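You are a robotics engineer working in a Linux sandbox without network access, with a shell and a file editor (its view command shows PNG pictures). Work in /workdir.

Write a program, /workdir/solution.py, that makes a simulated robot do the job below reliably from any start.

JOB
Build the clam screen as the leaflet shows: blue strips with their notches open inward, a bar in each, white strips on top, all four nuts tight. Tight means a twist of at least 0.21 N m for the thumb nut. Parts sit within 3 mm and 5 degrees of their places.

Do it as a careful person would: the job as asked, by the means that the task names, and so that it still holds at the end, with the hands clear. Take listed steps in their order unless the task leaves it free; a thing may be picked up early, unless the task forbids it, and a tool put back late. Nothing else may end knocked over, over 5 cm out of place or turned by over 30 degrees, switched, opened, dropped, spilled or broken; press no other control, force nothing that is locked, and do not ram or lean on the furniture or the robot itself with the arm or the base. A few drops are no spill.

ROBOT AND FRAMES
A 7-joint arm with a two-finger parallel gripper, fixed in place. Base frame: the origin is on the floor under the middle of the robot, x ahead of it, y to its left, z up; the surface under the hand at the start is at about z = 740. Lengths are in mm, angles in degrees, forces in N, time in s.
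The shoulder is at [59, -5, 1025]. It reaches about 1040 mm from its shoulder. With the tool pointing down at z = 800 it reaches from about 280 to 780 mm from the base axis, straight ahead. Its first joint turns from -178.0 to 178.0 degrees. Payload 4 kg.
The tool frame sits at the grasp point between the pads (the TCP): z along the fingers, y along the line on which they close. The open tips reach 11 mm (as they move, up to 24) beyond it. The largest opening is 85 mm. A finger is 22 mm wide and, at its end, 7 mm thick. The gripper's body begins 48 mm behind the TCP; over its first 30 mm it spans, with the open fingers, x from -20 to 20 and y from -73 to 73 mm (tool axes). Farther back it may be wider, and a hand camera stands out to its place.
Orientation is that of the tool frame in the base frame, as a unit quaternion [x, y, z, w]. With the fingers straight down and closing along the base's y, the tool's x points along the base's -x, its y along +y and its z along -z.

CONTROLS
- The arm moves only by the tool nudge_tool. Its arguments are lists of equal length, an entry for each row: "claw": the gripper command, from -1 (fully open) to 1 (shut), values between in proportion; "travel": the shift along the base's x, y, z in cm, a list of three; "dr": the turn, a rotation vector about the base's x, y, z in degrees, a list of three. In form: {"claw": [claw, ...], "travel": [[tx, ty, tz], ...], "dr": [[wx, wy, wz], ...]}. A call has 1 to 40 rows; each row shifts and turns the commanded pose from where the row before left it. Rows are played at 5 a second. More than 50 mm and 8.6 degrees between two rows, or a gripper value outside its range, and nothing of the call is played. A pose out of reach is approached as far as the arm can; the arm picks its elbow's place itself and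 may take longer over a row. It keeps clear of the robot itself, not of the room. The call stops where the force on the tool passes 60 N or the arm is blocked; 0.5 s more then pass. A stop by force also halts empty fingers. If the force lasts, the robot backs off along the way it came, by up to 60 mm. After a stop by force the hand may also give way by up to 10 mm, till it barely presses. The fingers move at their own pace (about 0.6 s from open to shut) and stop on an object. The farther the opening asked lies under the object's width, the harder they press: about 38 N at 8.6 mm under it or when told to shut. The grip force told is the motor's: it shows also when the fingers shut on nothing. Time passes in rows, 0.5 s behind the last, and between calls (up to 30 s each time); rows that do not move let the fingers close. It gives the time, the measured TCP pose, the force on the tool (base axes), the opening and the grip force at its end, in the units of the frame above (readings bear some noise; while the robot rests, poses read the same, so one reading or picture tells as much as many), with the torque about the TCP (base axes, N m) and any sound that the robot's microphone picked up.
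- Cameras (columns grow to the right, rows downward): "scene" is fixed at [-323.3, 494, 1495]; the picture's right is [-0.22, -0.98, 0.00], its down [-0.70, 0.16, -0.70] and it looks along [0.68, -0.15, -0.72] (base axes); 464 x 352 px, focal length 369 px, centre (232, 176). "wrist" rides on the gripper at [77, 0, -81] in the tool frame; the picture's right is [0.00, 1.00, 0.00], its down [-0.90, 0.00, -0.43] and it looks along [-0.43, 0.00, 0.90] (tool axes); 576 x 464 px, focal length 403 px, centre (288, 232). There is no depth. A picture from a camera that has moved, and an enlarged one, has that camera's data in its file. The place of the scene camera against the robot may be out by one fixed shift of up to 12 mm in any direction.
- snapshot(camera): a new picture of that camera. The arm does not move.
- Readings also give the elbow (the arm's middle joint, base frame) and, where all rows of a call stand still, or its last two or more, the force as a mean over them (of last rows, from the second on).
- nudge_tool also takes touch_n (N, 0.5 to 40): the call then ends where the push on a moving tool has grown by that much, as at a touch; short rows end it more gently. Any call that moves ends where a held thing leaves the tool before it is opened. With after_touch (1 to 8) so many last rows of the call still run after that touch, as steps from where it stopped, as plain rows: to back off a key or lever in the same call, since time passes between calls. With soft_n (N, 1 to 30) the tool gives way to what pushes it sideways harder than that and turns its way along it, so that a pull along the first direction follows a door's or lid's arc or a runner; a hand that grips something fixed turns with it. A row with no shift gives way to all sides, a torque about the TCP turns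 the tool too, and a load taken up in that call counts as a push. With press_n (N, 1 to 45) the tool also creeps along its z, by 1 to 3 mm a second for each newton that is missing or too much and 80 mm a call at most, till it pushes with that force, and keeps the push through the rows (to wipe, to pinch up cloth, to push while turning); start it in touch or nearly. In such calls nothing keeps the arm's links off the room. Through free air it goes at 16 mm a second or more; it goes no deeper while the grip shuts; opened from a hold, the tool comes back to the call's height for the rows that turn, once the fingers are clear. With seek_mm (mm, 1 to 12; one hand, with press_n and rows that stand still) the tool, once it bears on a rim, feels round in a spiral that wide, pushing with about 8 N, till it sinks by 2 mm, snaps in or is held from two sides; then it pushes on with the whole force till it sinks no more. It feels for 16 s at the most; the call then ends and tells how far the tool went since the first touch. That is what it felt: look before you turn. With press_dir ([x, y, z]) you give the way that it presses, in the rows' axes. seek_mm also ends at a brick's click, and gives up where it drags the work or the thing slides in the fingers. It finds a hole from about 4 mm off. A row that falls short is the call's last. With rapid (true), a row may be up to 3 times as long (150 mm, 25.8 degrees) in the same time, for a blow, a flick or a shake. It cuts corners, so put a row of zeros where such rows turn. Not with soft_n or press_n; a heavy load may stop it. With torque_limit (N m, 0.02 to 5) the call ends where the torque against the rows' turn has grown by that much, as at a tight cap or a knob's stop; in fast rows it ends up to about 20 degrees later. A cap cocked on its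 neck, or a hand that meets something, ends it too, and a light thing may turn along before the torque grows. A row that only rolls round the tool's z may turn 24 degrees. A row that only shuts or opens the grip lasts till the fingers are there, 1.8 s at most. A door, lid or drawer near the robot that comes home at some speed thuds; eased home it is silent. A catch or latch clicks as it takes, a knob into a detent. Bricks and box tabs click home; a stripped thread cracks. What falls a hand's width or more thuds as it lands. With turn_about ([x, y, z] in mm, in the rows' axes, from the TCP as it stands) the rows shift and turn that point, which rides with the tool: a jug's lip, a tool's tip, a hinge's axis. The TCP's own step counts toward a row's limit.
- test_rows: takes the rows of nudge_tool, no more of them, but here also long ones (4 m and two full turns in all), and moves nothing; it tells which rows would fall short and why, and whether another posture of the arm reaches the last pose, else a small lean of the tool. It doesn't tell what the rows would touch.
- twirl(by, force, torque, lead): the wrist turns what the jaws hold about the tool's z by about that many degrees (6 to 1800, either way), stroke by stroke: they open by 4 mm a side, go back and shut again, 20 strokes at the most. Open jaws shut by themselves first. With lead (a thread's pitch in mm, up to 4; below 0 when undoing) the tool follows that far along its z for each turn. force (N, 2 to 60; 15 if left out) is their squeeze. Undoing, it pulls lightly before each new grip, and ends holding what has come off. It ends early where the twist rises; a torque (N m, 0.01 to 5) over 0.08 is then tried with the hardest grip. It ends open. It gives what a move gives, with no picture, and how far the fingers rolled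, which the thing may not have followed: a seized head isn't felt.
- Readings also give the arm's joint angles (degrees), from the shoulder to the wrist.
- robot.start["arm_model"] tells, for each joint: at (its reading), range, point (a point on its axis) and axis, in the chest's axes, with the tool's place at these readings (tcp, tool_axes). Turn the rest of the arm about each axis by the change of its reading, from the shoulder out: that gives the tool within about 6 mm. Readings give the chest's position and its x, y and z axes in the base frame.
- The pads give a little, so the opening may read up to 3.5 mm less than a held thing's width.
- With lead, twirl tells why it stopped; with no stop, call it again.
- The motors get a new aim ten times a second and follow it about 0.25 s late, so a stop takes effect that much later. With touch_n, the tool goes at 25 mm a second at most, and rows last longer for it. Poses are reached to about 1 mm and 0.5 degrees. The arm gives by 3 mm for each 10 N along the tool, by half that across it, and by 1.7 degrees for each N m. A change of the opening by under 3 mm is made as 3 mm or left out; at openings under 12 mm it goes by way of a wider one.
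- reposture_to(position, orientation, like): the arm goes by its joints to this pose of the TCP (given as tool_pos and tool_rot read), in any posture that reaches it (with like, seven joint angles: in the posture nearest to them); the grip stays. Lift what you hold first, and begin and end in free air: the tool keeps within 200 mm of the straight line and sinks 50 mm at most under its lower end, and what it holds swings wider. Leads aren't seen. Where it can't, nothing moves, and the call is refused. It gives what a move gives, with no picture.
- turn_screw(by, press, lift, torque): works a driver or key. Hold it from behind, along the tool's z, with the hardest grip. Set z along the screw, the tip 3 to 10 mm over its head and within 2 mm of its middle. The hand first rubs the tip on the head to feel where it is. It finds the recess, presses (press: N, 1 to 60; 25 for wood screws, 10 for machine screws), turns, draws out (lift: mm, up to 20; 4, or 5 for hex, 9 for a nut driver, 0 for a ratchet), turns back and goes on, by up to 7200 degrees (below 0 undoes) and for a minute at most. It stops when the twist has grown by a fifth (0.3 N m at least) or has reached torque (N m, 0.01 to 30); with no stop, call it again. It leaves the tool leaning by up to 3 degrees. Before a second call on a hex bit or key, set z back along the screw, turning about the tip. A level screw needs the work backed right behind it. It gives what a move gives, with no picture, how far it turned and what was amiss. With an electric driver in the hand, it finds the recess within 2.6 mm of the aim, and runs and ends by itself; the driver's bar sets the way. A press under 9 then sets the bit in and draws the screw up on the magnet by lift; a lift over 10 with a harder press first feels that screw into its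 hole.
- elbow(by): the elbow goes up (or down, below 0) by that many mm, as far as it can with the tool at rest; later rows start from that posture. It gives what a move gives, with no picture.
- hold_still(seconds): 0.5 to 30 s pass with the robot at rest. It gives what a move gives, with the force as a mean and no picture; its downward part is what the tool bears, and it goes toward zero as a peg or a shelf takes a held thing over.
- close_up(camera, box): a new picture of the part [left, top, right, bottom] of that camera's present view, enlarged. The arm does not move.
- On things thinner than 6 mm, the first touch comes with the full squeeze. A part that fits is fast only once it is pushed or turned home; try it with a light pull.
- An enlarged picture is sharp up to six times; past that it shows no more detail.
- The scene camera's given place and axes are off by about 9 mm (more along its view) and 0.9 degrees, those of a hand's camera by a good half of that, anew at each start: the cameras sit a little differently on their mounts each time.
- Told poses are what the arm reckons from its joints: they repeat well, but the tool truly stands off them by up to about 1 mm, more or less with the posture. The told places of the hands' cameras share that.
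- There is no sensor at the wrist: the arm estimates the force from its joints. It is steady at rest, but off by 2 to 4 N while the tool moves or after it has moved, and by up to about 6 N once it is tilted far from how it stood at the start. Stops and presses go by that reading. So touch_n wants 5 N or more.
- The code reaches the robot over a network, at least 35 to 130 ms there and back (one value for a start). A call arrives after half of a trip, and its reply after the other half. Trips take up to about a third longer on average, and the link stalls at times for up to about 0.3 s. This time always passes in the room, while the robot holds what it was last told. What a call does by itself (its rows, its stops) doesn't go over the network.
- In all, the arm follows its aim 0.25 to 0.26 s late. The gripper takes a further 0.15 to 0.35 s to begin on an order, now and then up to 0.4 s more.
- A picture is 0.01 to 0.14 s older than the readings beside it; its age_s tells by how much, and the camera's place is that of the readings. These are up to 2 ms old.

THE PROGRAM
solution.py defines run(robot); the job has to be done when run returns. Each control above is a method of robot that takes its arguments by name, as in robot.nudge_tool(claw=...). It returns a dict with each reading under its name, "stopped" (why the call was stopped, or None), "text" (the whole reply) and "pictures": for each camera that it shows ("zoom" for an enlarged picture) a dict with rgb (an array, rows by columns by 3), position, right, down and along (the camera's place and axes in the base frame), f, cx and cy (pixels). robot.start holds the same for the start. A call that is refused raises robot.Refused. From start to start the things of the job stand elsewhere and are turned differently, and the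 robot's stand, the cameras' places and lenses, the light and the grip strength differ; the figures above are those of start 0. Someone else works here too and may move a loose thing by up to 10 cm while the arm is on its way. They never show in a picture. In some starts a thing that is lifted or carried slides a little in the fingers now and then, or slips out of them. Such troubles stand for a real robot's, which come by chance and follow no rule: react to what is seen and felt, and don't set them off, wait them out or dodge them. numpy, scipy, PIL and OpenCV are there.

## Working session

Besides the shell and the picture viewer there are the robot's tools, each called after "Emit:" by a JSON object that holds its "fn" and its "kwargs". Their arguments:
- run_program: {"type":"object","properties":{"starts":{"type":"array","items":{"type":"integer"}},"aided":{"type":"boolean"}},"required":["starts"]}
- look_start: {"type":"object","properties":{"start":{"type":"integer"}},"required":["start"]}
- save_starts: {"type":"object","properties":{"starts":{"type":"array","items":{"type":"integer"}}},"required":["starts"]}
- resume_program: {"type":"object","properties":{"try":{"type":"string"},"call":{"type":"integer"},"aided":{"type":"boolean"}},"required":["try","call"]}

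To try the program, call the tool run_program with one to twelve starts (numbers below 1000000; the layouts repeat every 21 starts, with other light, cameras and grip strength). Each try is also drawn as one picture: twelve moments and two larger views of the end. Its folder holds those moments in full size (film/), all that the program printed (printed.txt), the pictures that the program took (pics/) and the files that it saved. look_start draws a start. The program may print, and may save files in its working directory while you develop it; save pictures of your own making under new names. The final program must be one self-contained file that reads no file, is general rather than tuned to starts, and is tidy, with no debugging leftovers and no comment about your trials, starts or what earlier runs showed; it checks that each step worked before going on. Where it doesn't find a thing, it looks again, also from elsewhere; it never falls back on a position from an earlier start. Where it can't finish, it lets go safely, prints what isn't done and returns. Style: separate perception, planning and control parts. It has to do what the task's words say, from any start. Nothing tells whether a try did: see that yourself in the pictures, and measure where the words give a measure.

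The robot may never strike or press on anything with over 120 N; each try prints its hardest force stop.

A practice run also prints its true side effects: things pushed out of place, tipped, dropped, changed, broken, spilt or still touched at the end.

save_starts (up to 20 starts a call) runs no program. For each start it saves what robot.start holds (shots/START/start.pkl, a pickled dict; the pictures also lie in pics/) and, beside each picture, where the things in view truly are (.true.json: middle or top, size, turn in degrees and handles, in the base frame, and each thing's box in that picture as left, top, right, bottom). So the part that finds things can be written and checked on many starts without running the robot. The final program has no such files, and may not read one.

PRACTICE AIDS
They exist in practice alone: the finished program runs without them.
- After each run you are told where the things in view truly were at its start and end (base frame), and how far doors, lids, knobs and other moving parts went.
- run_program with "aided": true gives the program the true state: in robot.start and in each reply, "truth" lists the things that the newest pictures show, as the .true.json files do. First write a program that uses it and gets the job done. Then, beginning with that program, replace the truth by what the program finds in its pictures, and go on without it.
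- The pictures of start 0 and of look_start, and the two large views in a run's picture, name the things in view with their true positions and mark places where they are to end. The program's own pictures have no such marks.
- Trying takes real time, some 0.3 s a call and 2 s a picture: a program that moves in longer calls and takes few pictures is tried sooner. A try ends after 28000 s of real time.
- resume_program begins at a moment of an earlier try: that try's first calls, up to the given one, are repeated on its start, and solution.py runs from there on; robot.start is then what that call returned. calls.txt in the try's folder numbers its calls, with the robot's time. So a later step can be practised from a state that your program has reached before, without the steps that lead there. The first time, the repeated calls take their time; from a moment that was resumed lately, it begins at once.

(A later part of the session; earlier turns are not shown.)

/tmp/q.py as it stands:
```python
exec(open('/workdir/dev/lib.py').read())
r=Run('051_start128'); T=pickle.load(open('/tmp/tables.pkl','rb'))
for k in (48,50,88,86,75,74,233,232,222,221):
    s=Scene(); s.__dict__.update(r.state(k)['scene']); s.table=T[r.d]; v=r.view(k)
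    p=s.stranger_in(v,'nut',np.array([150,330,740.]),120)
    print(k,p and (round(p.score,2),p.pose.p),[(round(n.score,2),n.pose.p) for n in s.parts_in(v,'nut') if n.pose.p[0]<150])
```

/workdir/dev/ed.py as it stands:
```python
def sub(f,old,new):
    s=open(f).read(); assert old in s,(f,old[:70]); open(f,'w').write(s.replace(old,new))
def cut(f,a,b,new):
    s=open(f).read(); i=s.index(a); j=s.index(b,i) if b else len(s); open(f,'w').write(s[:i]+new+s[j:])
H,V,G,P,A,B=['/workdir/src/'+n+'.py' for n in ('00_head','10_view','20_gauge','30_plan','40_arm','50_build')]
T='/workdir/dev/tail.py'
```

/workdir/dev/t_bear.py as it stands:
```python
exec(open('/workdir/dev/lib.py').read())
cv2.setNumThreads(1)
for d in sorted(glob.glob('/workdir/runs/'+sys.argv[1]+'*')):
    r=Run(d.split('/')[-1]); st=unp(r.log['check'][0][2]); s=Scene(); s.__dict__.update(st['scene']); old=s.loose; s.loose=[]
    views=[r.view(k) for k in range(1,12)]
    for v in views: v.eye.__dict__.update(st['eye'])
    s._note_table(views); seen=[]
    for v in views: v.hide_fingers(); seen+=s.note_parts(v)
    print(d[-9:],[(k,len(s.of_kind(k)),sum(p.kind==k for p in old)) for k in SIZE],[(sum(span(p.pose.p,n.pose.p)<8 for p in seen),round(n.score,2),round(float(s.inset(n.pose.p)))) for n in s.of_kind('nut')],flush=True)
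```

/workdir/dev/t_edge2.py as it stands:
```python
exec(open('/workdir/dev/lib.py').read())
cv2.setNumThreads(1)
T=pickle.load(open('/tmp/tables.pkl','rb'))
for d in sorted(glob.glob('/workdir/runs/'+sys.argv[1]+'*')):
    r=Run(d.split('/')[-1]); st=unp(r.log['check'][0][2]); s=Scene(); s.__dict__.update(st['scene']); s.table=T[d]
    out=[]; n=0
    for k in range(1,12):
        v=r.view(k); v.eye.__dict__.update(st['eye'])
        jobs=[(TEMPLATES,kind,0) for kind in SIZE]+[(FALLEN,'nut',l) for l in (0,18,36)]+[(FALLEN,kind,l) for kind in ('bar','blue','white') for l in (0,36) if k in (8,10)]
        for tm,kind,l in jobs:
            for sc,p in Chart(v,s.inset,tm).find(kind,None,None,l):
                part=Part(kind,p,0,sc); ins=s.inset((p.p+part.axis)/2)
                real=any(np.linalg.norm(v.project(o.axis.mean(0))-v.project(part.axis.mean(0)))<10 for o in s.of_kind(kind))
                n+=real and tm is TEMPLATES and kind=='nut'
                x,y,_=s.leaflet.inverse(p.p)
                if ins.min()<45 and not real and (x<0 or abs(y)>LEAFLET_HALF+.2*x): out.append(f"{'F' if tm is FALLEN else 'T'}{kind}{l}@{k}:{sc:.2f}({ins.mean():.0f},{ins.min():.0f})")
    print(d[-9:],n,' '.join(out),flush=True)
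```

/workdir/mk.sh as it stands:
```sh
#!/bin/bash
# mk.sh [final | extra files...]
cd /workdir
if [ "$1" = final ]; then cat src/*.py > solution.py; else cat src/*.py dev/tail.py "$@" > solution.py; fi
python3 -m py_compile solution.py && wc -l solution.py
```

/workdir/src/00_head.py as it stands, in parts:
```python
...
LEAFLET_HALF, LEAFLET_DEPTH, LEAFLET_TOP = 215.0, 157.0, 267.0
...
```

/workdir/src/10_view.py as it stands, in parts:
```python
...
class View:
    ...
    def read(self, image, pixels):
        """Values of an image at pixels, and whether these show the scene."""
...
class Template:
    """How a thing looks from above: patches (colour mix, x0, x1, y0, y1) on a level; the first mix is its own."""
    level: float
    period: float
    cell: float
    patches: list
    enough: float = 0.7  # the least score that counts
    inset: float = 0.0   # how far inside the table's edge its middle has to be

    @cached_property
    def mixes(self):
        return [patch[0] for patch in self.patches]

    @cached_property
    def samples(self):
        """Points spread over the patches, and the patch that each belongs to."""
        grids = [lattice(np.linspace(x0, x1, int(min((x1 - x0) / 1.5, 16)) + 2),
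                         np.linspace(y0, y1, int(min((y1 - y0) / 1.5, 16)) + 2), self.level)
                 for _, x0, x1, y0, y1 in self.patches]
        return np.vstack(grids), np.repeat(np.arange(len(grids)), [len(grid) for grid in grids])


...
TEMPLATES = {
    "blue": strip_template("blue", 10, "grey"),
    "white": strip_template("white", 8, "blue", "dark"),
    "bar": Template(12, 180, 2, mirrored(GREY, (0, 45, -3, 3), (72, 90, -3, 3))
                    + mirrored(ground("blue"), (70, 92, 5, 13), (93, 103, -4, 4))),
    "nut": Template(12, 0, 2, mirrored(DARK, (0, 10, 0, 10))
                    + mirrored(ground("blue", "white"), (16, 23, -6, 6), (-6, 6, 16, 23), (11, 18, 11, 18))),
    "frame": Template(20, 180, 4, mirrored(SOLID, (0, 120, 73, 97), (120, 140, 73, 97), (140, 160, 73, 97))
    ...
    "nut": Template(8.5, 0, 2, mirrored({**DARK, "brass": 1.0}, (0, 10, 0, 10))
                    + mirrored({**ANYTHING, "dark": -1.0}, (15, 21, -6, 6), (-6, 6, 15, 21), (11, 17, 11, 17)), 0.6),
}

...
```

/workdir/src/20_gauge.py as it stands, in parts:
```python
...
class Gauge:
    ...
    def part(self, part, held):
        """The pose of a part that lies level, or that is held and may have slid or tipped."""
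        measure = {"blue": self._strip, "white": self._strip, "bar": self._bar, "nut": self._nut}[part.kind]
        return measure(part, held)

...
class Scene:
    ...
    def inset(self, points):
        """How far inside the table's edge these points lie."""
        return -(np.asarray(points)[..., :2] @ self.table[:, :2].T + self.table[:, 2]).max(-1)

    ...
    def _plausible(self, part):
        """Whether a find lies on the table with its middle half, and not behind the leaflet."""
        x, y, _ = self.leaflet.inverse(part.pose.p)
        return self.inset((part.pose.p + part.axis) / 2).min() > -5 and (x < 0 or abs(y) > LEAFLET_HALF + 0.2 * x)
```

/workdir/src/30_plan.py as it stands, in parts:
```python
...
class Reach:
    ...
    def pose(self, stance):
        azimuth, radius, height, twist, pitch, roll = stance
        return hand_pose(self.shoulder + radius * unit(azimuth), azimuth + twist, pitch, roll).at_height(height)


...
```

```bash
cd /workdir && cat > /tmp/e.py <<'E'
exec(open('/workdir/dev/ed.py').read())
sub(V,"    inset: float = 0.0   # how far","    inset: float = -4.0  # how far")
E
python3 /tmp/e.py; sed -i "s/v=r.view(k); v.eye.__dict__.update(st\['eye'\])/v=r.view(k); v.eye.__dict__.update(st['eye']); v.hide_fingers()/; s/if ins.min()<45 and not real and .*: out/if ins.min()<45 and not real and s._plausible(part): out/" dev/t_edge2.py
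(OMP_NUM_THREADS=1 python3 dev/t_edge2.py 050 > /tmp/a.txt & OMP_NUM_THREADS=1 python3 dev/t_edge2.py 051 > /tmp/b.txt; wait); cut -c1-400 /tmp/a.txt /tmp/b.txt; python3 /tmp/q.py
```

```text
start2027 20 
start3001 15 
start3008 20 
start3050 19 Tbar0@9:0.84(2,2)
start4206 19 Tbar0@3:0.76(-0,-1) Tbar0@4:0.75(-0,-1) Tbar0@9:0.79(-0,-1) Tbar0@9:0.79(-1,-2)
start4209 18 
start4213 15 Tbar0@9:0.85(1,0) Tbar0@9:0.84(0,-1) Tbar0@9:0.75(2,2) Tbar0@10:0.81(-3,-4)
start4229 19 
_start126 14 
_start128 10 
_start131 19 
_start133 19 Tbar0@9:0.74(1,-1) Tbar0@9:0.70(2,2)
_start136 14 
_start138 13 Fblue36@10:0.58(24,-2)
_start139 12 Fblue36@8:0.59(39,14)
_start140 13 
48 None [(0.78, array([ 92.1 , 338.75, 740.  ]))]
50 (0.68, array([110., 315., 740.])) [(0.72, array([ 91.39, 340.38, 740.  ]))]
88 (0.91, array([ 92.  , 338.75, 740.  ])) [(0.88, array([ 92.18, 340.62, 740.  ]))]
86 (0.9, array([ 92., 339., 740.])) [(0.85, array([ 91.94, 340.26, 740.  ]))]
75 (0.86, array([ 92., 338., 740.])) [(0.84, array([ 92.15, 339.84, 740.  ]))]
74 (0.88, array([106., 311., 740.])) [(0.81, array([108.69, 308.26, 740.  ])), (0.75, array([ 90.94, 337.26, 740.  ]))]
233 (0.6, array([244.75, 447.75, 740.  ])) []
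232 None []
222 None []
221 None []
```

```bash
cd /workdir && sed 's/  */ /g' runs/051_start139/log.txt | awk '$1>551 && $1<770' | grep -vE "\. (nudge [0-9][0-9]|nudge [2-9]|repos)|survey|spot_frame|= frame|find_frame|underside|recover|= grasp|stranger_in|REFUSED|> pick|> find |> fit" | cut -c1-140 | head -70;  sed 's/  */ /g' runs/051_start126/log.txt | awk '$1>618 && $1<860' | grep -E "nut_lie|righting_grasp|nudge 1 " | cut -c1-150
```

```text
 551.2 c329 . nudge 1 [593.8, 269.8, 845.6] F [-0.3, -1.2, 1.1] w 0.0 q [21, 47, -5, 74, -2, 55, 55] 
 551.2 c329 EXP drop nut 8
 551.2 c329 !! TROUBLE fit pic80 test drop
 554.5 c332 > retrieve 
 554.5 c332 > sight_lost 
 569.9 c344 = nut_lie [82, 83, 84, 85] [632.09 261.22 753.5 ] [631.82 261.18 748.88] tilt 0 0
 569.9 c344 = locate pic85 nut[631.82 261.18 740.38 0. 0. 0. ]w0
 569.9 c344 = lying_flat pic85 nut[633.18 261.77 740. 0. 0. 0. ]w0
 576.5 c347 > fetch nut[-143. 85. 51.5 0. 0. 0. ]w0 
 576.5 c347 > look_for nut[633.18 261.77 740. 0. 0. 0. ]w0 
 579.3 c350 > close_on pick[ 0. 0. 27.57][-0. -0. 0.] o44 
 583.1 c353 = part pic88 [635.24 262.48 740. 90. 0. 0. ]
 586.8 c355 . nudge 1 [635.0, 262.6, 768.3] F [0.1, 0.0, 1.5] w 28.3 q [21, 60, -9, 61, 9, 60, 61] 
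 588.4 c356 > line_up 
 592.6 c359 = part pic89 [401.1 -90.75 809.22 0.7 -0.22 -0.01]
 592.6 c359 grip [-0.01 4.93 27.8 ] [ 0. 0. -0.]
 592.6 c359 !! TROUBLE gauge_held pic89 the nut part sits askew in the fingers
 595.7 c362 > set_down [524.14 58.19 740. 90.63 0. 0. ] 
 595.7 c362 = free_spot pic90 [ 560. -180. 740. -15. 0. 0.]
 602.3 c365 > let_go 44 
 603.5 c366 . nudge 1 [560.1, -180.8, 765.5] F [0.2, -0.7, 1.2] w 43.7 q [-12, 49, 14, 89, -15, 44, 17] 
 603.5 c366 > retrieve 
 603.5 c366 > sight_lost 
 615.8 c378 = nut_lie [91, 92, 93, 94] [ 557.6 -163.33 753.24] [ 557.42 -163.51 747.54] tilt 0 0
 615.8 c378 = locate pic94 nut[ 557.42 -163.51 739.04 0. 0. 0. ]w0
 615.8 c378 = lying_flat pic94 nut[ 557.66 -162.91 740. 0. 0. 0. ]w0
 621.6 c381 > fetch nut[-143. 85. 51.5 0. 0. 0. ]w0 
 621.6 c381 > look_for nut[ 557.66 -162.91 740. 0. 0. 0. ]w0 
 624.1 c384 > close_on pick[ 0. 0. 27.57][-0. -0. 0.] o44 
 627.0 c387 = part pic97 [ 557.1 -163.66 740. -30. -0. -0. ]
 630.5 c389 . nudge 1 [556.9, -163.9, 767.3] F [-0.4, -0.8, 2.2] w 26.5 q [-8, 48, 18, 90, -19, 44, 3] 
 632.1 c390 > line_up 
 634.8 c393 = part pic98 [401.41 -86.23 809.58 0.67 0.05 0.02]
 634.8 c393 grip [-0.18 0.4 26.9 ] [ 0. -0. 0.]
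 634.8 c393 = gauge_held pic98 None
 634.8 c393 > seat_nut 
 634.8 c393 > hover 61.50 
 638.8 c395 > let_go 44 
 640.0 c396 . nudge 1 [439.6, -86.1, 818.4] F [-0.8, -0.8, 1.7] w 44.3 q [-5, 30, 12, 116, -10, 35, 24] 
 640.0 c396 > fetch nut[143. -85. 51.5 0. 0. 0. ]w0 
 685.2 c432 > look_for nut[364.06 490.24 740. 0. 0. 0. ]w0 
 702.9 c436 > close_on pick[ 0. 0. 27.57][-0. -0. 0.] o44 
 705.7 c439 = part pic111 [358.93 484.55 740. 60. -0. -0. ]
 707.0 c441 = part pic112 [358.84 484.84 740. 60. -0. -0. ]
 710.5 c443 . nudge 1 [358.6, 484.4, 767.6] F [-0.7, -1.9, 0.3] w 30.0 q [58, 52, 0, 79, 0, 49, 2] 
 710.5 c443 !! TROUBLE close_on pic112 missed the nut part
 711.6 c444 . nudge 1 [358.6, 484.4, 767.6] F [-0.5, -1.8, 0.2] w 42.0 q [58, 52, 0, 79, 0, 49, 2] 
 716.0 c447 > fetch nut[143. -85. 51.5 0. 0. 0. ]w0 
 716.0 c447 > look_for nut[363.75 488.77 740. 0. 0. 0. ]w0 
 719.8 c450 > close_on pick[ 0. 0. 27.57][-0. -0. 0.] o44 
 722.7 c453 = part pic115 [356.84 498.28 740. 30. 0. 0. ]
 724.0 c455 = part pic116 [362.39 502.22 740. 30. -0. -0. ]
 725.3 c457 = part pic117 [363.54 501.46 740. 30. 0. 0. ]
 728.8 c459 . nudge 1 [363.6, 501.6, 767.8] F [0.4, -1.1, -0.2] w 26.0 q [61, 54, 4, 74, -4, 52, -26] 
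 733.0 c462 . nudge 1 [424.2, 449.0, 845.5] F [-1.5, -0.8, 0.0] w 0.0 q [53, 47, 4, 74, -3, 60, -18] 
 733.0 c462 EXP drop nut 3
 733.0 c462 !! TROUBLE fit pic117 test drop
 736.5 c465 > retrieve 
 736.5 c465 > sight_lost 
 749.9 c477 = nut_lie [119, 120, 121, 122] [379.51 502.29 752.03] [378.01 502.53 749.6 ] tilt 48 -15
 749.9 c477 = locate pic122 nut[371.91 504.17 743.91 -15. 48.01 0. ]w0
 749.9 c477 = lying_flat pic122 None
 749.9 c477 > right_nut nut[371.91 504.17 743.91 -15. 48.01 0. ]w0 
 749.9 c477 = righting_grasp pic122 [[385.98 500.4 766.18 -15. 30. 180. ],44,15]
 749.9 c477 > grab nut[371.91 504.17 743.91 -15. 48.01 0. ]w0 [385.98 500.4 766.18 -15. 30. 180. ] 44 
 761.9 c481 . nudge 1 [386.3, 500.8, 766.2] F [0.5, 0.5, 2.0] w 26.5 q [43, 67, -2, 52, -24, 78, -50] 
 763.5 c482 !! TROUBLE grab pic122 the part slipped out of the fingers
 764.7 c483 . nudge 1 [386.7, 500.9, 794.8] F [-0.5, -0.6, 0.2] w 12.0 q [43, 65, -2, 52, -24, 81, -52] 
 769.0 c486 > retrieve 
 769.0 c486 > sight_lost 
 618.8 c365 . nudge 1 [434.5, 184.0, 835.6] F [2.1, 0.1, 0.8] w 0.0 q [25, 35, -3, 102, 5, 50, 10] 
 619.9 c366 . nudge 1 [434.5, 184.0, 835.6] F [2.1, 0.1, 1.0] w 12.0 q [25, 35, -3, 102, 5, 50, 10] 
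 633.0 c381 = nut_lie [85, 86, 87, 88] [416.96 204.77 748.51] [417.23 204.86 748.99] tilt 180 0
 633.0 c381 = righting_grasp pic88 [[420.41 208.04 766.07 45. 20. 180. ],44,55]
 644.5 c385 . nudge 1 [421.7, 207.5, 766.7] F [2.0, -3.0, 4.1] w 26.5 q [32, 49, -2, 91, 7, 59, 7] 
 660.1 c390 . nudge 1 [558.0, 519.1, 764.1] F [1.5, -1.4, 1.0] w 44.4 q [14, 89, -54, 36, 0, 69, 99] 
 672.0 c402 = nut_lie [89, 90, 91, 92] [550.28 531.05 756.43] [551.25 530.61 752.79] tilt 90 120
 672.0 c402 = righting_grasp pic92 [[552.9 527.74 766.22 120. -25. 180. ],44,25]
 686.3 c406 . nudge 1 [552.8, 527.5, 766.2] F [1.6, -2.3, 2.7] w 26.0 q [27, 76, -39, 37, 14, 68, 78] 
 697.2 c411 . nudge 1 [718.6, 379.3, 764.2] F [1.1, 1.0, 1.8] w 44.0 q [28, 62, -4, 63, 6, 30, -4] 
 707.5 c423 = nut_lie [93, 94, 95, 96] [723.7 382.62 755.55] [722.55 382.35 755.56] tilt 90 30
 707.5 c423 = righting_grasp pic96 [[721.55 381.77 768.26 30. -15. 180. ],44,15]
 719.1 c427 . nudge 1 [721.8, 381.5, 767.1] F [1.4, 0.3, 1.6] w 25.6 q [30, 68, -1, 43, 1, 54, 0] 
 727.9 c432 . nudge 1 [550.9, 490.4, 763.6] F [1.1, 1.2, -0.4] w 44.0 q [43, 58, -3, 67, 4, 40, -3] 
 737.7 c444 = nut_lie [97, 98, 99, 100] [552.73 491.8 754.72] [552.1 491.32 754.26] tilt 90 45
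 737.7 c444 = righting_grasp pic100 [[553.69 492.91 767.4 45. 0. 180. ],44,0]
 750.4 c448 . nudge 1 [553.6, 492.3, 763.6] F [3.9, -0.4, 2.2] w 25.6 q [44, 70, -2, 37, 2, 73, -1] 
 760.9 c453 . nudge 1 [553.9, 160.6, 763.8] F [2.5, 1.2, 0.7] w 43.5 q [19, 48, 2, 91, -2, 42, -1] 
 776.6 c465 = nut_lie [101, 102, 103, 104] [552.22 159.98 754.96] [551.06 160.08 752.55] tilt 90 15
 776.6 c465 = righting_grasp pic104 [[559.58 162.36 766.18 15. 30. 180. ],44,55]
 789.0 c469 . nudge 1 [560.2, 162.8, 765.8] F [1.6, 0.9, 2.0] w 26.0 q [18, 70, 4, 45, -4, 95, -1] 
 806.5 c474 . nudge 1 [565.9, 509.7, 761.5] F [0.1, 0.2, 0.0] w 44.0 q [13, 90, -57, 34, 3, 70, 98] 
 817.9 c486 = nut_lie [105, 106, 107, 108] [559.8 521.38 752.45] [559.66 521.32 747.17] tilt 0 0
 833.4 c497 . nudge 1 [621.4, 216.2, 767.7] F [1.5, 1.3, -0.4] w 27.6 q [22, 56, 3, 70, -3, 54, 11] 
 849.1 c508 . nudge 1 [464.4, 208.6, 819.0] F [2.1, 1.2, 1.3] w 44.4 q [27, 36, 0, 103, 0, 41, 14] 
 858.0 c516 . nudge 1 [557.6, 520.3, 766.4] F [2.3, -0.1, 0.3] w 27.6 q [44, 68, -4, 43, 3, 63, 13] 
```

```bash
cd /workdir && cat > /tmp/e.py <<'E'
exec(open('/workdir/dev/ed.py').read())
sub(V,"    inset: float = -4.0  # how far","    inset: float = 12.0  # how far")
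sub(V,"(-6, 6, 16, 23), (11, 18, 11, 18))),","(-6, 6, 16, 23), (11, 18, 11, 18)), inset=-4),")
sub(V,'''(-6, 6, 15, 21), (11, 17, 11, 17)), 0.6),''','''(-6, 6, 15, 21), (11, 17, 11, 17)),
                    0.6, inset=-4),''')
sub(G,'''        return self.inset((part.pose.p + part.axis) / 2).min() > -5 and (x < 0 or abs(y) > LEAFLET_HALF + 0.2 * x)''','''        on_table = self.inset((part.pose.p + part.axis) / 2).min() > TEMPLATES[part.kind].inset
        return on_table and (x < 0 or abs(y) > LEAFLET_HALF + 0.2 * x)''')
E
python3 /tmp/e.py; awk 'length>120' src/*.py
(OMP_NUM_THREADS=1 python3 dev/t_edge2.py 050 > /tmp/a.txt & OMP_NUM_THREADS=1 python3 dev/t_edge2.py 051 > /tmp/b.txt; wait); cut -c1-400 /tmp/a.txt /tmp/b.txt | tr '\n' ';'
(OMP_NUM_THREADS=1 python3 dev/t_bear.py 050 > /tmp/a.txt & OMP_NUM_THREADS=1 python3 dev/t_bear.py 051 > /tmp/b.txt; wait); cut -c1-78 /tmp/a.txt /tmp/b.txt | cut -d' ' -f2- | sort | uniq -c
```

```text
start2027 20 ;start3001 15 ;start3008 20 ;start3050 19 ;start4206 19 ;start4209 18 ;start4213 15 ;start4229 19 ;_start126 14 ;_start128 10 ;_start131 19 ;_start133 19 ;_start136 14 ;_start138 13 ;_start139 12 ;_start140 13 ;      1 [('blue', 2, 2), ('white', 2, 2), ('bar', 8, 7), ('nut', 4, 4)] [(4,
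      1 [('blue', 2, 2), ('white', 2, 2), ('bar', 8, 8), ('nut', 4, 3)] [(2,
      1 [('blue', 2, 2), ('white', 2, 2), ('bar', 8, 8), ('nut', 4, 4)] [(1,
      6 [('blue', 2, 2), ('white', 2, 2), ('bar', 8, 8), ('nut', 4, 4)] [(2,
      5 [('blue', 2, 2), ('white', 2, 2), ('bar', 8, 8), ('nut', 4, 4)] [(3,
      2 [('blue', 2, 2), ('white', 2, 2), ('bar', 8, 8), ('nut', 4, 4)] [(4,
```

```bash
cd /workdir && ./mk.sh && cp -r src dev/keep/src_052
```

```text
2364 solution.py
```

Emit:
{"fn": "run_program", "kwargs": {"starts": [6008,6018,6013,6012,6022,6024,6009,6010,6021,6023,6007,6026]}}

```text
start 6008: the program ran to its end; ended at 1588 s after 534 calls; force stops 0; side effects: none; picture: runs/052_start6008/film.png
truly, at the start (base frame, mm): screen frame middle [381.0, 407.0, 769.0], turned -44.0 degrees; steel bar middle [-9.0, 639.0, 750.0], turned -17.0 degrees; steel bar middle [19.0, 627.0, 750.0], turned -17.0 degrees; steel bar middle [48.0, 619.0, 750.0], turned -17.0 degrees; steel bar middle [78.0, 614.0, 750.0], turned -17.0 degrees; steel bar middle [106.0, 606.0, 750.0], turned -17.0 degrees; steel bar middle [134.0, 594.0, 750.0], turned -17.0 degrees; steel bar middle [162.0, 583.0, 750.0], turned -17.0 degrees; steel bar middle [191.0, 575.0, 750.0], turned -17.0 degrees; notched strip middle [507.0, 211.0, 748.0], turned 50.0 degrees; clamp strip middle [653.0, 164.0, 745.0], turned 54.0 degrees; notched strip middle [572.0, 187.0, 748.0], turned 45.0 degrees; clamp strip middle [757.0, 94.0, 745.0], turned -120.0 degrees; thumb nut middle [279.0, 183.0, 748.0], turned 91.0 degrees; thumb nut middle [94.0, 337.0, 748.0], turned -89.0 degrees; thumb nut middle [234.0, 262.0, 748.0], turned 56.0 degrees
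truly, at the end (base frame, mm): screen frame middle [382.0, 405.0, 769.0], turned -44.0 degrees; steel bar middle [304.0, 480.0, 770.0], turned -44.0 degrees; steel bar middle [326.0, 458.0, 770.0], turned -44.0 degrees; steel bar middle [349.0, 437.0, 770.0], turned -44.0 degrees; steel bar middle [371.0, 415.0, 770.0], turned -44.0 degrees; steel bar middle [438.0, 351.0, 770.0], turned -44.0 degrees; steel bar middle [393.0, 394.0, 770.0], turned -44.0 degrees; steel bar middle [415.0, 372.0, 770.0], turned -44.0 degrees; steel bar middle [460.0, 329.0, 770.0], turned -44.0 degrees; notched strip middle [323.0, 343.0, 768.0], turned 136.0 degrees; clamp strip middle [441.0, 466.0, 780.0], turned 136.0 degrees; notched strip middle [442.0, 466.0, 768.0], turned -44.0 degrees; clamp strip middle [323.0, 343.0, 780.0], turned 136.0 degrees; thumb nut middle [339.0, 565.0, 794.0], turned 118.0 degrees; thumb nut middle [544.0, 366.0, 794.0], turned -145.0 degrees; thumb nut middle [425.0, 244.0, 794.0], turned 16.0 degrees
troubles: 2

start 6018: the program ran to its end; ended at 1560 s after 472 calls; force stops 0; side effects: none; picture: runs/052_start6018/film.png
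truly, at the start (base frame, mm): screen frame middle [426.0, 282.0, 769.0], turned -40.0 degrees; steel bar middle [147.0, 625.0, 750.0], turned -77.0 degrees; steel bar middle [151.0, 595.0, 750.0], turned -77.0 degrees; steel bar middle [159.0, 566.0, 750.0], turned -77.0 degrees; steel bar middle [169.0, 538.0, 750.0], turned -77.0 degrees; steel bar middle [177.0, 509.0, 750.0], turned -77.0 degrees; steel bar middle [181.0, 479.0, 750.0], turned -77.0 degrees; steel bar middle [186.0, 449.0, 750.0], turned -77.0 degrees; steel bar middle [194.0, 421.0, 750.0], turned -77.0 degrees; notched strip middle [657.0, 171.0, 748.0], turned 46.0 degrees; clamp strip middle [684.0, 73.0, 745.0], turned -126.0 degrees; notched strip middle [778.0, -79.0, 748.0], turned 51.0 degrees; clamp strip middle [713.0, 9.0, 745.0], turned 46.0 degrees; thumb nut middle [183.0, 274.0, 748.0], turned 11.0 degrees; thumb nut middle [515.0, 39.0, 748.0], turned 166.0 degrees; thumb nut middle [263.0, 202.0, 748.0], turned 149.0 degrees
truly, at the end (base frame, mm): screen frame middle [424.0, 281.0, 769.0], turned -40.0 degrees; steel bar middle [364.0, 330.0, 770.0], turned -40.0 degrees; steel bar middle [340.0, 350.0, 770.0], turned -40.0 degrees; steel bar middle [388.0, 311.0, 770.0], turned -40.0 degrees; steel bar middle [413.0, 291.0, 770.0], turned -40.0 degrees; steel bar middle [436.0, 271.0, 770.0], turned -40.0 degrees; steel bar middle [460.0, 252.0, 770.0], turned -40.0 degrees; steel bar middle [485.0, 232.0, 770.0], turned -40.0 degrees; steel bar middle [509.0, 213.0, 770.0], turned -40.0 degrees; notched strip middle [369.0, 216.0, 768.0], turned 140.0 degrees; clamp strip middle [370.0, 217.0, 780.0], turned 140.0 degrees; notched strip middle [479.0, 347.0, 768.0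], turned -39.0 degrees; clamp strip middle [478.0, 347.0, 780.0], turned -40.0 degrees; thumb nut middle [589.0, 256.0, 794.0], turned -55.0 degrees; thumb nut middle [260.0, 307.0, 794.0], turned -171.0 degrees; thumb nut middle [480.0, 125.0, 794.0], turned 115.0 degrees
troubles: 1

start 6013: the program ran to its end; ended at 1457 s after 438 calls; force stops 0; side effects: none; picture: runs/052_start6013/film.png
truly, at the start (base frame, mm): screen frame middle [450.0, 149.0, 769.0], turned -87.0 degrees; steel bar middle [521.0, 592.0, 750.0], turned -83.0 degrees; steel bar middle [522.0, 562.0, 750.0], turned -83.0 degrees; steel bar middle [527.0, 532.0, 750.0], turned -83.0 degrees; steel bar middle [534.0, 503.0, 750.0], turned -83.0 degrees; steel bar middle [538.0, 473.0, 750.0], turned -83.0 degrees; steel bar middle [538.0, 443.0, 750.0], turned -83.0 degrees; steel bar middle [539.0, 413.0, 750.0], turned -83.0 degrees; steel bar middle [545.0, 383.0, 750.0], turned -83.0 degrees; notched strip middle [455.0, -75.0, 748.0], turned 1.0 degrees; clamp strip middle [428.0, -175.0, 745.0], turned 1.0 degrees; notched strip middle [452.0, -124.0, 748.0], turned 0.0 degrees; clamp strip middle [559.0, -356.0, 745.0], turned 20.0 degrees; thumb nut middle [390.0, 403.0, 748.0], turned 152.0 degrees; thumb nut middle [264.0, -97.0, 748.0], turned -2.0 degrees; thumb nut middle [336.0, 389.0, 748.0], turned -99.0 degrees
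truly, at the end (base frame, mm): screen frame middle [449.0, 148.0, 769.0], turned -87.0 degrees; steel bar middle [444.0, 257.0, 770.0], turned 93.0 degrees; steel bar middle [444.0, 226.0, 770.0], turned 93.0 degrees; steel bar middle [447.0, 194.0, 770.0], turned 93.0 degrees; steel bar middle [449.0, 164.0, 770.0], turned 93.0 degrees; steel bar middle [450.0, 133.0, 770.0], turned -87.0 degrees; steel bar middle [451.0, 102.0, 770.0], turned -87.0 degrees; steel bar middle [453.0, 71.0, 770.0], turned -87.0 degrees; steel bar middle [455.0, 40.0, 770.0], turned -87.0 degrees; notched strip middle [364.0, 143.0, 768.0], turned 93.0 degrees; clamp strip middle [364.0, 144.0, 780.0], turned 93.0 degrees; notched strip middle [535.0, 153.0, 768.0], turned -87.0 degrees; clamp strip middle [534.0, 153.0, 780.0], turned 93.0 degrees; thumb nut middle [543.0, 11.0, 794.0], turned 68.0 degrees; thumb nut middle [525.0, 296.0, 794.0], turned 37.0 degrees; thumb nut middle [356.0, 286.0, 794.0], turned -146.0 degrees
troubles: 0

start 6012: the program ran to its end; ended at 1692 s after 575 calls; force stops 0; side effects: none; picture: runs/052_start6012/film.png
truly, at the start (base frame, mm): screen frame middle [613.0, 460.0, 769.0], turned -60.0 degrees; steel bar middle [198.0, 666.0, 750.0], turned -28.0 degrees; steel bar middle [223.0, 650.0, 750.0], turned -28.0 degrees; steel bar middle [251.0, 637.0, 750.0], turned -28.0 degrees; steel bar middle [279.0, 626.0, 750.0], turned -28.0 degrees; steel bar middle [306.0, 613.0, 750.0], turned -28.0 degrees; steel bar middle [331.0, 597.0, 750.0], turned -28.0 degrees; steel bar middle [356.0, 581.0, 750.0], turned -28.0 degrees; steel bar middle [384.0, 568.0, 750.0], turned -28.0 degrees; notched strip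 middle [727.0, 266.0, 748.0], turned 46.0 degrees; clamp strip middle [874.0, 230.0, 745.0], turned 45.0 degrees; notched strip middle [837.0, 259.0, 748.0], turned -135.0 degrees; clamp strip middle [899.0, 156.0, 745.0], turned 41.0 degrees; thumb nut middle [482.0, 321.0, 748.0], turned -93.0 degrees; thumb nut middle [558.0, 264.0, 748.0], turned -56.0 degrees; thumb nut middle [556.0, 184.0, 748.0], turned 130.0 degrees
truly, at the end (base frame, mm): screen frame middle [524.0, 358.0, 769.0], turned -46.0 degrees; steel bar middle [449.0, 436.0, 770.0], turned -46.0 degrees; steel bar middle [471.0, 414.0, 770.0], turned -46.0 degrees; steel bar middle [513.0, 369.0, 770.0], turned -46.0 degrees; steel bar middle [535.0, 347.0, 770.0], turned -46.0 degrees; steel bar middle [579.0, 303.0, 770.0], turned -46.0 degrees; steel bar middle [491.0, 390.0, 770.0], turned -46.0 degrees; steel bar middle [600.0, 280.0, 770.0], turned -46.0 degrees; steel bar middle [557.0, 325.0, 770.0], turned -46.0 degrees; notched strip middle [463.0, 298.0, 768.0], turned 134.0 degrees; clamp strip middle [464.0, 298.0, 780.0], turned 134.0 degrees; notched strip middle [585.0, 418.0, 768.0], turned -46.0 degrees; clamp strip middle [585.0, 418.0, 780.0], turned -46.0 degrees; thumb nut middle [563.0, 196.0, 794.0], turned -134.0 degrees; thumb nut middle [485.0, 520.0, 794.0], turned -50.0 degrees; thumb nut middle [685.0, 315.0, 794.0], turned 108.0 degrees
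troubles: 3

start 6022: the program ran to its end; ended at 1443 s after 432 calls; force stops 0; side effects: none; picture: runs/052_start6022/film.png
truly, at the start (base frame, mm): screen frame middle [380.0, 414.0, 769.0], turned -44.0 degrees; steel bar middle [62.0, 738.0, 750.0], turned -50.0 degrees; steel bar middle [79.0, 713.0, 750.0], turned -50.0 degrees; steel bar middle [100.0, 691.0, 750.0], turned -50.0 degrees; steel bar middle [122.0, 670.0, 750.0], turned -50.0 degrees; steel bar middle [142.0, 648.0, 750.0], turned -50.0 degrees; steel bar middle [159.0, 623.0, 750.0], turned -50.0 degrees; steel bar middle [176.0, 599.0, 750.0], turned -50.0 degrees; steel bar middle [197.0, 577.0, 750.0], turned -50.0 degrees; notched strip middle [475.0, 223.0, 748.0], turned 46.0 degrees; clamp strip middle [617.0, 207.0, 745.0], turned 44.0 degrees; notched strip middle [536.0, 189.0, 748.0], turned 44.0 degrees; clamp strip middle [651.0, 48.0, 745.0], turned 75.0 degrees; thumb nut middle [192.0, 361.0, 748.0], turned -97.0 degrees; thumb nut middle [243.0, 298.0, 748.0], turned -42.0 degrees; thumb nut middle [41.0, 442.0, 748.0], turned -120.0 degrees
truly, at the end (base frame, mm): screen frame middle [380.0, 414.0, 769.0], turned -43.0 degrees; steel bar middle [301.0, 489.0, 770.0], turned -43.0 degrees; steel bar middle [322.0, 466.0, 770.0], turned 137.0 degrees; steel bar middle [345.0, 445.0, 770.0], turned 137.0 degrees; steel bar middle [368.0, 424.0, 770.0], turned -43.0 degrees; steel bar middle [391.0, 402.0, 770.0], turned -43.0 degrees; steel bar middle [413.0, 381.0, 770.0], turned -43.0 degrees; steel bar middle [437.0, 361.0, 770.0], turned -43.0 degrees; steel bar middle [459.0, 340.0, 770.0], turned -43.0 degrees; notched strip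 middle [438.0, 476.0, 768.0], turned -43.0 degrees; clamp strip middle [321.0, 352.0, 780.0], turned 137.0 degrees; notched strip middle [321.0, 351.0, 768.0], turned 137.0 degrees; clamp strip middle [438.0, 476.0, 780.0], turned 137.0 degrees; thumb nut middle [426.0, 254.0, 794.0], turned -129.0 degrees; thumb nut middle [542.0, 378.0, 794.0], turned -74.0 degrees; thumb nut middle [217.0, 449.0, 794.0], turned -144.0 degrees
troubles: 1

start 6024: the program ran to its end; ended at 1426 s after 456 calls; force stops 0; side effects: none; picture: runs/052_start6024/film.png
truly, at the start (base frame, mm): screen frame middle [492.0, 95.0, 769.0], turned -94.0 degrees; steel bar middle [654.0, 516.0, 750.0], turned -103.0 degrees; steel bar middle [645.0, 487.0, 750.0], turned -103.0 degrees; steel bar middle [639.0, 457.0, 750.0], turned -103.0 degrees; steel bar middle [636.0, 427.0, 750.0], turned -103.0 degrees; steel bar middle [630.0, 398.0, 750.0], turned -103.0 degrees; steel bar middle [621.0, 369.0, 750.0], turned -103.0 degrees; steel bar middle [612.0, 341.0, 750.0], turned -103.0 degrees; steel bar middle [607.0, 311.0, 750.0], turned -103.0 degrees; notched strip middle [471.0, -124.0, 748.0], turned 2.0 degrees; clamp strip middle [585.0, -276.0, 745.0], turned -6.0 degrees; notched strip middle [554.0, -176.0, 748.0], turned 2.0 degrees; clamp strip middle [653.0, -390.0, 745.0], turned -158.0 degrees; thumb nut middle [453.0, 346.0, 748.0], turned -13.0 degrees; thumb nut middle [337.0, 101.0, 748.0], turned -58.0 degrees; thumb nut middle [313.0, 157.0, 748.0], turned -127.0 degrees
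truly, at the end (base frame, mm): screen frame middle [492.0, 97.0, 769.0], turned -94.0 degrees; steel bar middle [500.0, 205.0, 770.0], turned 86.0 degrees; steel bar middle [498.0, 174.0, 770.0], turned 86.0 degrees; steel bar middle [495.0, 144.0, 770.0], turned -94.0 degrees; steel bar middle [492.0, 112.0, 770.0], turned 86.0 degrees; steel bar middle [491.0, 82.0, 770.0], turned 86.0 degrees; steel bar middle [489.0, 51.0, 770.0], turned -94.0 degrees; steel bar middle [487.0, 20.0, 770.0], turned -94.0 degrees; steel bar middle [485.0, -11.0, 770.0], turned -94.0 degrees; notched strip middle [407.0, 103.0, 768.0], turned 86.0 degrees; clamp strip middle [406.0, 103.0, 780.0], turned 86.0 degrees; clamp strip middle [577.0, 91.0, 780.0], turned 86.0 degrees; thumb nut middle [417.0, 245.0, 794.0], turned -36.0 degrees; thumb nut middle [397.0, -40.0, 794.0], turned -114.0 degrees; thumb nut middle [567.0, -51.0, 794.0], turned 180.0 degrees; thumb nut middle [586.0, 234.0, 794.0], turned 54.0 degrees
troubles: 1

start 6009: the program ran to its end; ended at 1350 s after 423 calls; force stops 0; side effects: none; picture: runs/052_start6009/film.png
truly, at the start (base frame, mm): screen frame middle [367.0, 364.0, 769.0], turned -49.0 degrees; steel bar middle [83.0, 676.0, 750.0], turned -34.0 degrees; steel bar middle [106.0, 657.0, 750.0], turned -34.0 degrees; steel bar middle [132.0, 641.0, 750.0], turned -34.0 degrees; steel bar middle [159.0, 627.0, 750.0], turned -34.0 degrees; steel bar middle [184.0, 611.0, 750.0], turned -34.0 degrees; steel bar middle [208.0, 592.0, 750.0], turned -34.0 degrees; steel bar middle [231.0, 573.0, 750.0], turned -34.0 degrees; steel bar middle [257.0, 558.0, 750.0], turned -34.0 degrees; notched strip middle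 [586.0, 190.0, 748.0], turned 45.0 degrees; clamp strip middle [710.0, 171.0, 745.0], turned 44.0 degrees; notched strip middle [583.0, 119.0, 748.0], turned 42.0 degrees; clamp strip middle [687.0, -13.0, 745.0], turned -154.0 degrees; thumb nut middle [28.0, 455.0, 748.0], turned 66.0 degrees; thumb nut middle [313.0, 159.0, 748.0], turned 98.0 degrees; thumb nut middle [380.0, 144.0, 748.0], turned -147.0 degrees
truly, at the end (base frame, mm): screen frame middle [365.0, 365.0, 769.0], turned -49.0 degrees; steel bar middle [293.0, 447.0, 770.0], turned -49.0 degrees; steel bar middle [314.0, 423.0, 770.0], turned -49.0 degrees; steel bar middle [374.0, 353.0, 770.0], turned -49.0 degrees; steel bar middle [334.0, 400.0, 770.0], turned -49.0 degrees; steel bar middle [395.0, 330.0, 770.0], turned -49.0 degrees; steel bar middle [355.0, 377.0, 770.0], turned -49.0 degrees; steel bar middle [415.0, 307.0, 770.0], turned -49.0 degrees; steel bar middle [436.0, 283.0, 770.0], turned -49.0 degrees; notched strip middle [430.0, 422.0, 768.0], turned -49.0 degrees; clamp strip middle [429.0, 422.0, 780.0], turned -49.0 degrees; notched strip middle [300.0, 309.0, 768.0], turned 131.0 degrees; clamp strip middle [301.0, 310.0, 780.0], turned -49.0 degrees; thumb nut middle [207.0, 418.0, 794.0], turned 27.0 degrees; thumb nut middle [395.0, 202.0, 794.0], turned -152.0 degrees; thumb nut middle [523.0, 313.0, 794.0], turned -109.0 degrees
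troubles: 0

start 6010: the program did not end by itself; ended at 67 s after 55 calls; force stops 0; side effects: none; picture: runs/052_start6010/film.png
truly, at the start (base frame, mm): screen frame middle [452.0, 437.0, 769.0], turned -45.0 degrees; steel bar middle [199.0, 780.0, 750.0], turned -62.0 degrees; steel bar middle [210.0, 752.0, 750.0], turned -62.0 degrees; steel bar middle [226.0, 727.0, 750.0], turned -62.0 degrees; steel bar middle [243.0, 702.0, 750.0], turned -62.0 degrees; steel bar middle [258.0, 676.0, 750.0], turned -62.0 degrees; steel bar middle [270.0, 648.0, 750.0], turned -62.0 degrees; steel bar middle [281.0, 620.0, 750.0], turned -62.0 degrees; steel bar middle [297.0, 595.0, 750.0], turned -62.0 degrees; notched strip middle [639.0, 258.0, 748.0], turned 49.0 degrees; clamp strip middle [701.0, 172.0, 745.0], turned 46.0 degrees; notched strip middle [662.0, 194.0, 748.0], turned 44.0 degrees; clamp strip middle [763.0, 101.0, 745.0], turned 52.0 degrees; thumb nut middle [290.0, 353.0, 748.0], turned -142.0 degrees; thumb nut middle [205.0, 468.0, 748.0], turned 107.0 degrees; thumb nut middle [435.0, 202.0, 748.0], turned 89.0 degrees
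truly, at the end (base frame, mm): screen frame middle [452.0, 437.0, 769.0], turned -45.0 degrees; steel bar middle [199.0, 780.0, 750.0], turned -62.0 degrees; steel bar middle [210.0, 752.0, 750.0], turned -62.0 degrees; steel bar middle [226.0, 727.0, 750.0], turned -62.0 degrees; steel bar middle [243.0, 702.0, 750.0], turned -62.0 degrees; steel bar middle [258.0, 676.0, 750.0], turned -62.0 degrees; steel bar middle [270.0, 648.0, 750.0], turned -62.0 degrees; steel bar middle [281.0, 620.0, 750.0], turned -62.0 degrees; steel bar middle [297.0, 595.0, 750.0], turned -62.0 degrees; notched strip middle [639.0, 258.0, 748.0], turned 49.0 degrees; clamp strip middle [701.0, 172.0, 745.0], turned 46.0 degrees; notched strip middle [662.0, 194.0, 748.0], turned 44.0 degrees; clamp strip middle [763.0, 101.0, 745.0], turned 52.0 degrees; thumb nut middle [290.0, 353.0, 748.0], turned -142.0 degrees; thumb nut middle [205.0, 468.0, 748.0], turned 107.0 degrees; thumb nut middle [435.0, 202.0, 748.0], turned 89.0 degrees

start 6021: the program ran to its end; ended at 1485 s after 440 calls; force stops 0; side effects: none; picture: runs/052_start6021/film.png
truly, at the start (base frame, mm): screen frame middle [452.0, 359.0, 769.0], turned -46.0 degrees; steel bar middle [235.0, 764.0, 750.0], turned -50.0 degrees; steel bar middle [252.0, 739.0, 750.0], turned -50.0 degrees; steel bar middle [272.0, 716.0, 750.0], turned -50.0 degrees; steel bar middle [294.0, 696.0, 750.0], turned -50.0 degrees; steel bar middle [313.0, 673.0, 750.0], turned -50.0 degrees; steel bar middle [330.0, 648.0, 750.0], turned -50.0 degrees; steel bar middle [347.0, 623.0, 750.0], turned -50.0 degrees; steel bar middle [368.0, 601.0, 750.0], turned -50.0 degrees; notched strip middle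 [614.0, 212.0, 748.0], turned 43.0 degrees; clamp strip middle [641.0, 99.0, 745.0], turned 47.0 degrees; notched strip middle [624.0, 154.0, 748.0], turned 43.0 degrees; clamp strip middle [751.0, 44.0, 745.0], turned -157.0 degrees; thumb nut middle [284.0, 330.0, 748.0], turned 95.0 degrees; thumb nut middle [242.0, 458.0, 748.0], turned 173.0 degrees; thumb nut middle [219.0, 355.0, 748.0], turned -56.0 degrees
truly, at the end (base frame, mm): screen frame middle [452.0, 358.0, 769.0], turned -46.0 degrees; steel bar middle [377.0, 437.0, 770.0], turned 134.0 degrees; steel bar middle [397.0, 413.0, 770.0], turned 134.0 degrees; steel bar middle [420.0, 393.0, 770.0], turned -46.0 degrees; steel bar middle [441.0, 369.0, 770.0], turned 134.0 degrees; steel bar middle [463.0, 347.0, 770.0], turned -46.0 degrees; steel bar middle [484.0, 325.0, 770.0], turned -46.0 degrees; steel bar middle [505.0, 303.0, 770.0], turned -46.0 degrees; steel bar middle [527.0, 280.0, 770.0], turned -46.0 degrees; notched strip middle [390.0, 299.0, 768.0], turned 134.0 degrees; clamp strip middle [389.0, 299.0, 780.0], turned -46.0 degrees; notched strip middle [514.0, 418.0, 768.0], turned -46.0 degrees; clamp strip middle [513.0, 417.0, 780.0], turned 134.0 degrees; thumb nut middle [612.0, 315.0, 794.0], turned 44.0 degrees; thumb nut middle [291.0, 402.0, 794.0], turned 171.0 degrees; thumb nut middle [490.0, 196.0, 794.0], turned -117.0 degrees
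troubles: 1

start 6023: the program ran to its end; ended at 1517 s after 451 calls; force stops 0; side effects: none; picture: runs/052_start6023/film.png
truly, at the start (base frame, mm): screen frame middle [540.0, 456.0, 769.0], turned -33.0 degrees; steel bar middle [193.0, 728.0, 750.0], turned -33.0 degrees; steel bar middle [216.0, 709.0, 750.0], turned -33.0 degrees; steel bar middle [242.0, 693.0, 750.0], turned -33.0 degrees; steel bar middle [269.0, 680.0, 750.0], turned -33.0 degrees; steel bar middle [295.0, 664.0, 750.0], turned -33.0 degrees; steel bar middle [318.0, 645.0, 750.0], turned -33.0 degrees; steel bar middle [342.0, 626.0, 750.0], turned -33.0 degrees; steel bar middle [368.0, 611.0, 750.0], turned -33.0 degrees; notched strip middle [640.0, 249.0, 748.0], turned 47.0 degrees; clamp strip middle [745.0, 181.0, 745.0], turned 45.0 degrees; notched strip middle [696.0, 217.0, 748.0], turned 51.0 degrees; clamp strip middle [805.0, 57.0, 745.0], turned -163.0 degrees; thumb nut middle [249.0, 511.0, 748.0], turned 52.0 degrees; thumb nut middle [333.0, 371.0, 748.0], turned 9.0 degrees; thumb nut middle [189.0, 533.0, 748.0], turned 21.0 degrees
truly, at the end (base frame, mm): screen frame middle [499.0, 409.0, 769.0], turned -48.0 degrees; steel bar middle [426.0, 489.0, 770.0], turned -47.0 degrees; steel bar middle [447.0, 466.0, 770.0], turned -48.0 degrees; steel bar middle [468.0, 444.0, 770.0], turned -48.0 degrees; steel bar middle [488.0, 421.0, 770.0], turned -48.0 degrees; steel bar middle [509.0, 397.0, 770.0], turned -48.0 degrees; steel bar middle [530.0, 374.0, 770.0], turned -47.0 degrees; steel bar middle [551.0, 351.0, 770.0], turned -48.0 degrees; steel bar middle [572.0, 329.0, 770.0], turned -48.0 degrees; notched strip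 middle [436.0, 351.0, 768.0], turned 132.0 degrees; clamp strip middle [437.0, 352.0, 780.0], turned -48.0 degrees; notched strip middle [562.0, 467.0, 768.0], turned -48.0 degrees; clamp strip middle [562.0, 467.0, 780.0], turned -48.0 degrees; thumb nut middle [658.0, 361.0, 794.0], turned 16.0 degrees; thumb nut middle [465.0, 572.0, 794.0], turned -88.0 degrees; thumb nut middle [340.0, 457.0, 794.0], turned -15.0 degrees
troubles: 1

start 6007: the program ran to its end; ended at 1466 s after 436 calls; force stops 0; side effects: none; picture: runs/052_start6007/film.png
truly, at the start (base frame, mm): screen frame middle [507.0, 374.0, 769.0], turned -51.0 degrees; steel bar middle [249.0, 734.0, 750.0], turned -70.0 degrees; steel bar middle [256.0, 705.0, 750.0], turned -70.0 degrees; steel bar middle [268.0, 677.0, 750.0], turned -70.0 degrees; steel bar middle [281.0, 650.0, 750.0], turned -70.0 degrees; steel bar middle [292.0, 622.0, 750.0], turned -70.0 degrees; steel bar middle [299.0, 593.0, 750.0], turned -70.0 degrees; steel bar middle [307.0, 564.0, 750.0], turned -70.0 degrees; steel bar middle [319.0, 536.0, 750.0], turned -70.0 degrees; notched strip middle [606.0, 156.0, 748.0], turned 41.0 degrees; clamp strip middle [726.0, 105.0, 745.0], turned 44.0 degrees; notched strip middle [683.0, 154.0, 748.0], turned 47.0 degrees; clamp strip middle [837.0, 57.0, 745.0], turned 47.0 degrees; thumb nut middle [250.0, 437.0, 748.0], turned 81.0 degrees; thumb nut middle [277.0, 313.0, 748.0], turned 28.0 degrees; thumb nut middle [256.0, 367.0, 748.0], turned 106.0 degrees
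truly, at the end (base frame, mm): screen frame middle [504.0, 373.0, 769.0], turned -51.0 degrees; steel bar middle [436.0, 458.0, 770.0], turned 129.0 degrees; steel bar middle [454.0, 433.0, 770.0], turned 129.0 degrees; steel bar middle [474.0, 409.0, 770.0], turned -51.0 degrees; steel bar middle [493.0, 385.0, 770.0], turned 129.0 degrees; steel bar middle [513.0, 361.0, 770.0], turned -51.0 degrees; steel bar middle [532.0, 337.0, 770.0], turned -51.0 degrees; steel bar middle [551.0, 313.0, 770.0], turned -51.0 degrees; steel bar middle [571.0, 289.0, 770.0], turned -51.0 degrees; notched strip middle [437.0, 320.0, 768.0], turned 129.0 degrees; clamp strip middle [437.0, 320.0, 780.0], turned -51.0 degrees; notched strip middle [570.0, 427.0, 768.0], turned -51.0 degrees; clamp strip middle [569.0, 427.0, 780.0], turned -51.0 degrees; thumb nut middle [660.0, 316.0, 794.0], turned 41.0 degrees; thumb nut middle [527.0, 209.0, 794.0], turned 66.0 degrees; thumb nut middle [347.0, 431.0, 794.0], turned 73.0 degrees
troubles: 0

start 6026: the program ran to its end; ended at 1422 s after 428 calls; force stops 0; side effects: none; picture: runs/052_start6026/film.png
truly, at the start (base frame, mm): screen frame middle [455.0, 373.0, 769.0], turned 149.0 degrees; steel bar middle [41.0, 615.0, 750.0], turned -55.0 degrees; steel bar middle [56.0, 589.0, 750.0], turned -55.0 degrees; steel bar middle [74.0, 565.0, 750.0], turned -55.0 degrees; steel bar middle [95.0, 542.0, 750.0], turned -55.0 degrees; steel bar middle [113.0, 518.0, 750.0], turned -55.0 degrees; steel bar middle [127.0, 492.0, 750.0], turned -55.0 degrees; steel bar middle [143.0, 466.0, 750.0], turned -55.0 degrees; steel bar middle [161.0, 443.0, 750.0], turned -55.0 degrees; notched strip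 middle [571.0, 183.0, 748.0], turned 44.0 degrees; clamp strip middle [620.0, 39.0, 745.0], turned 49.0 degrees; notched strip middle [567.0, 91.0, 748.0], turned 48.0 degrees; clamp strip middle [771.0, 55.0, 745.0], turned 34.0 degrees; thumb nut middle [294.0, 213.0, 748.0], turned -139.0 degrees; thumb nut middle [313.0, 272.0, 748.0], turned -41.0 degrees; thumb nut middle [404.0, 147.0, 748.0], turned 62.0 degrees
truly, at the end (base frame, mm): screen frame middle [453.0, 374.0, 769.0], turned 150.0 degrees; steel bar middle [440.0, 381.0, 770.0], turned -30.0 degrees; steel bar middle [360.0, 429.0, 770.0], turned -30.0 degrees; steel bar middle [386.0, 413.0, 770.0], turned -30.0 degrees; steel bar middle [466.0, 366.0, 770.0], turned -30.0 degrees; steel bar middle [520.0, 335.0, 770.0], turned -30.0 degrees; steel bar middle [413.0, 397.0, 770.0], turned -30.0 degrees; steel bar middle [493.0, 350.0, 770.0], turned -30.0 degrees; steel bar middle [547.0, 320.0, 770.0], turned -30.0 degrees; notched strip middle [411.0, 300.0, 768.0], turned 150.0 degrees; clamp strip middle [411.0, 301.0, 780.0], turned -30.0 degrees; clamp strip middle [496.0, 448.0, 780.0], turned 150.0 degrees; thumb nut middle [372.0, 519.0, 794.0], turned -128.0 degrees; thumb nut middle [287.0, 372.0, 794.0], turned 124.0 degrees; bar rack middle [104.0, 527.0, 746.0], turned -54.0 degrees
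troubles: 0
```

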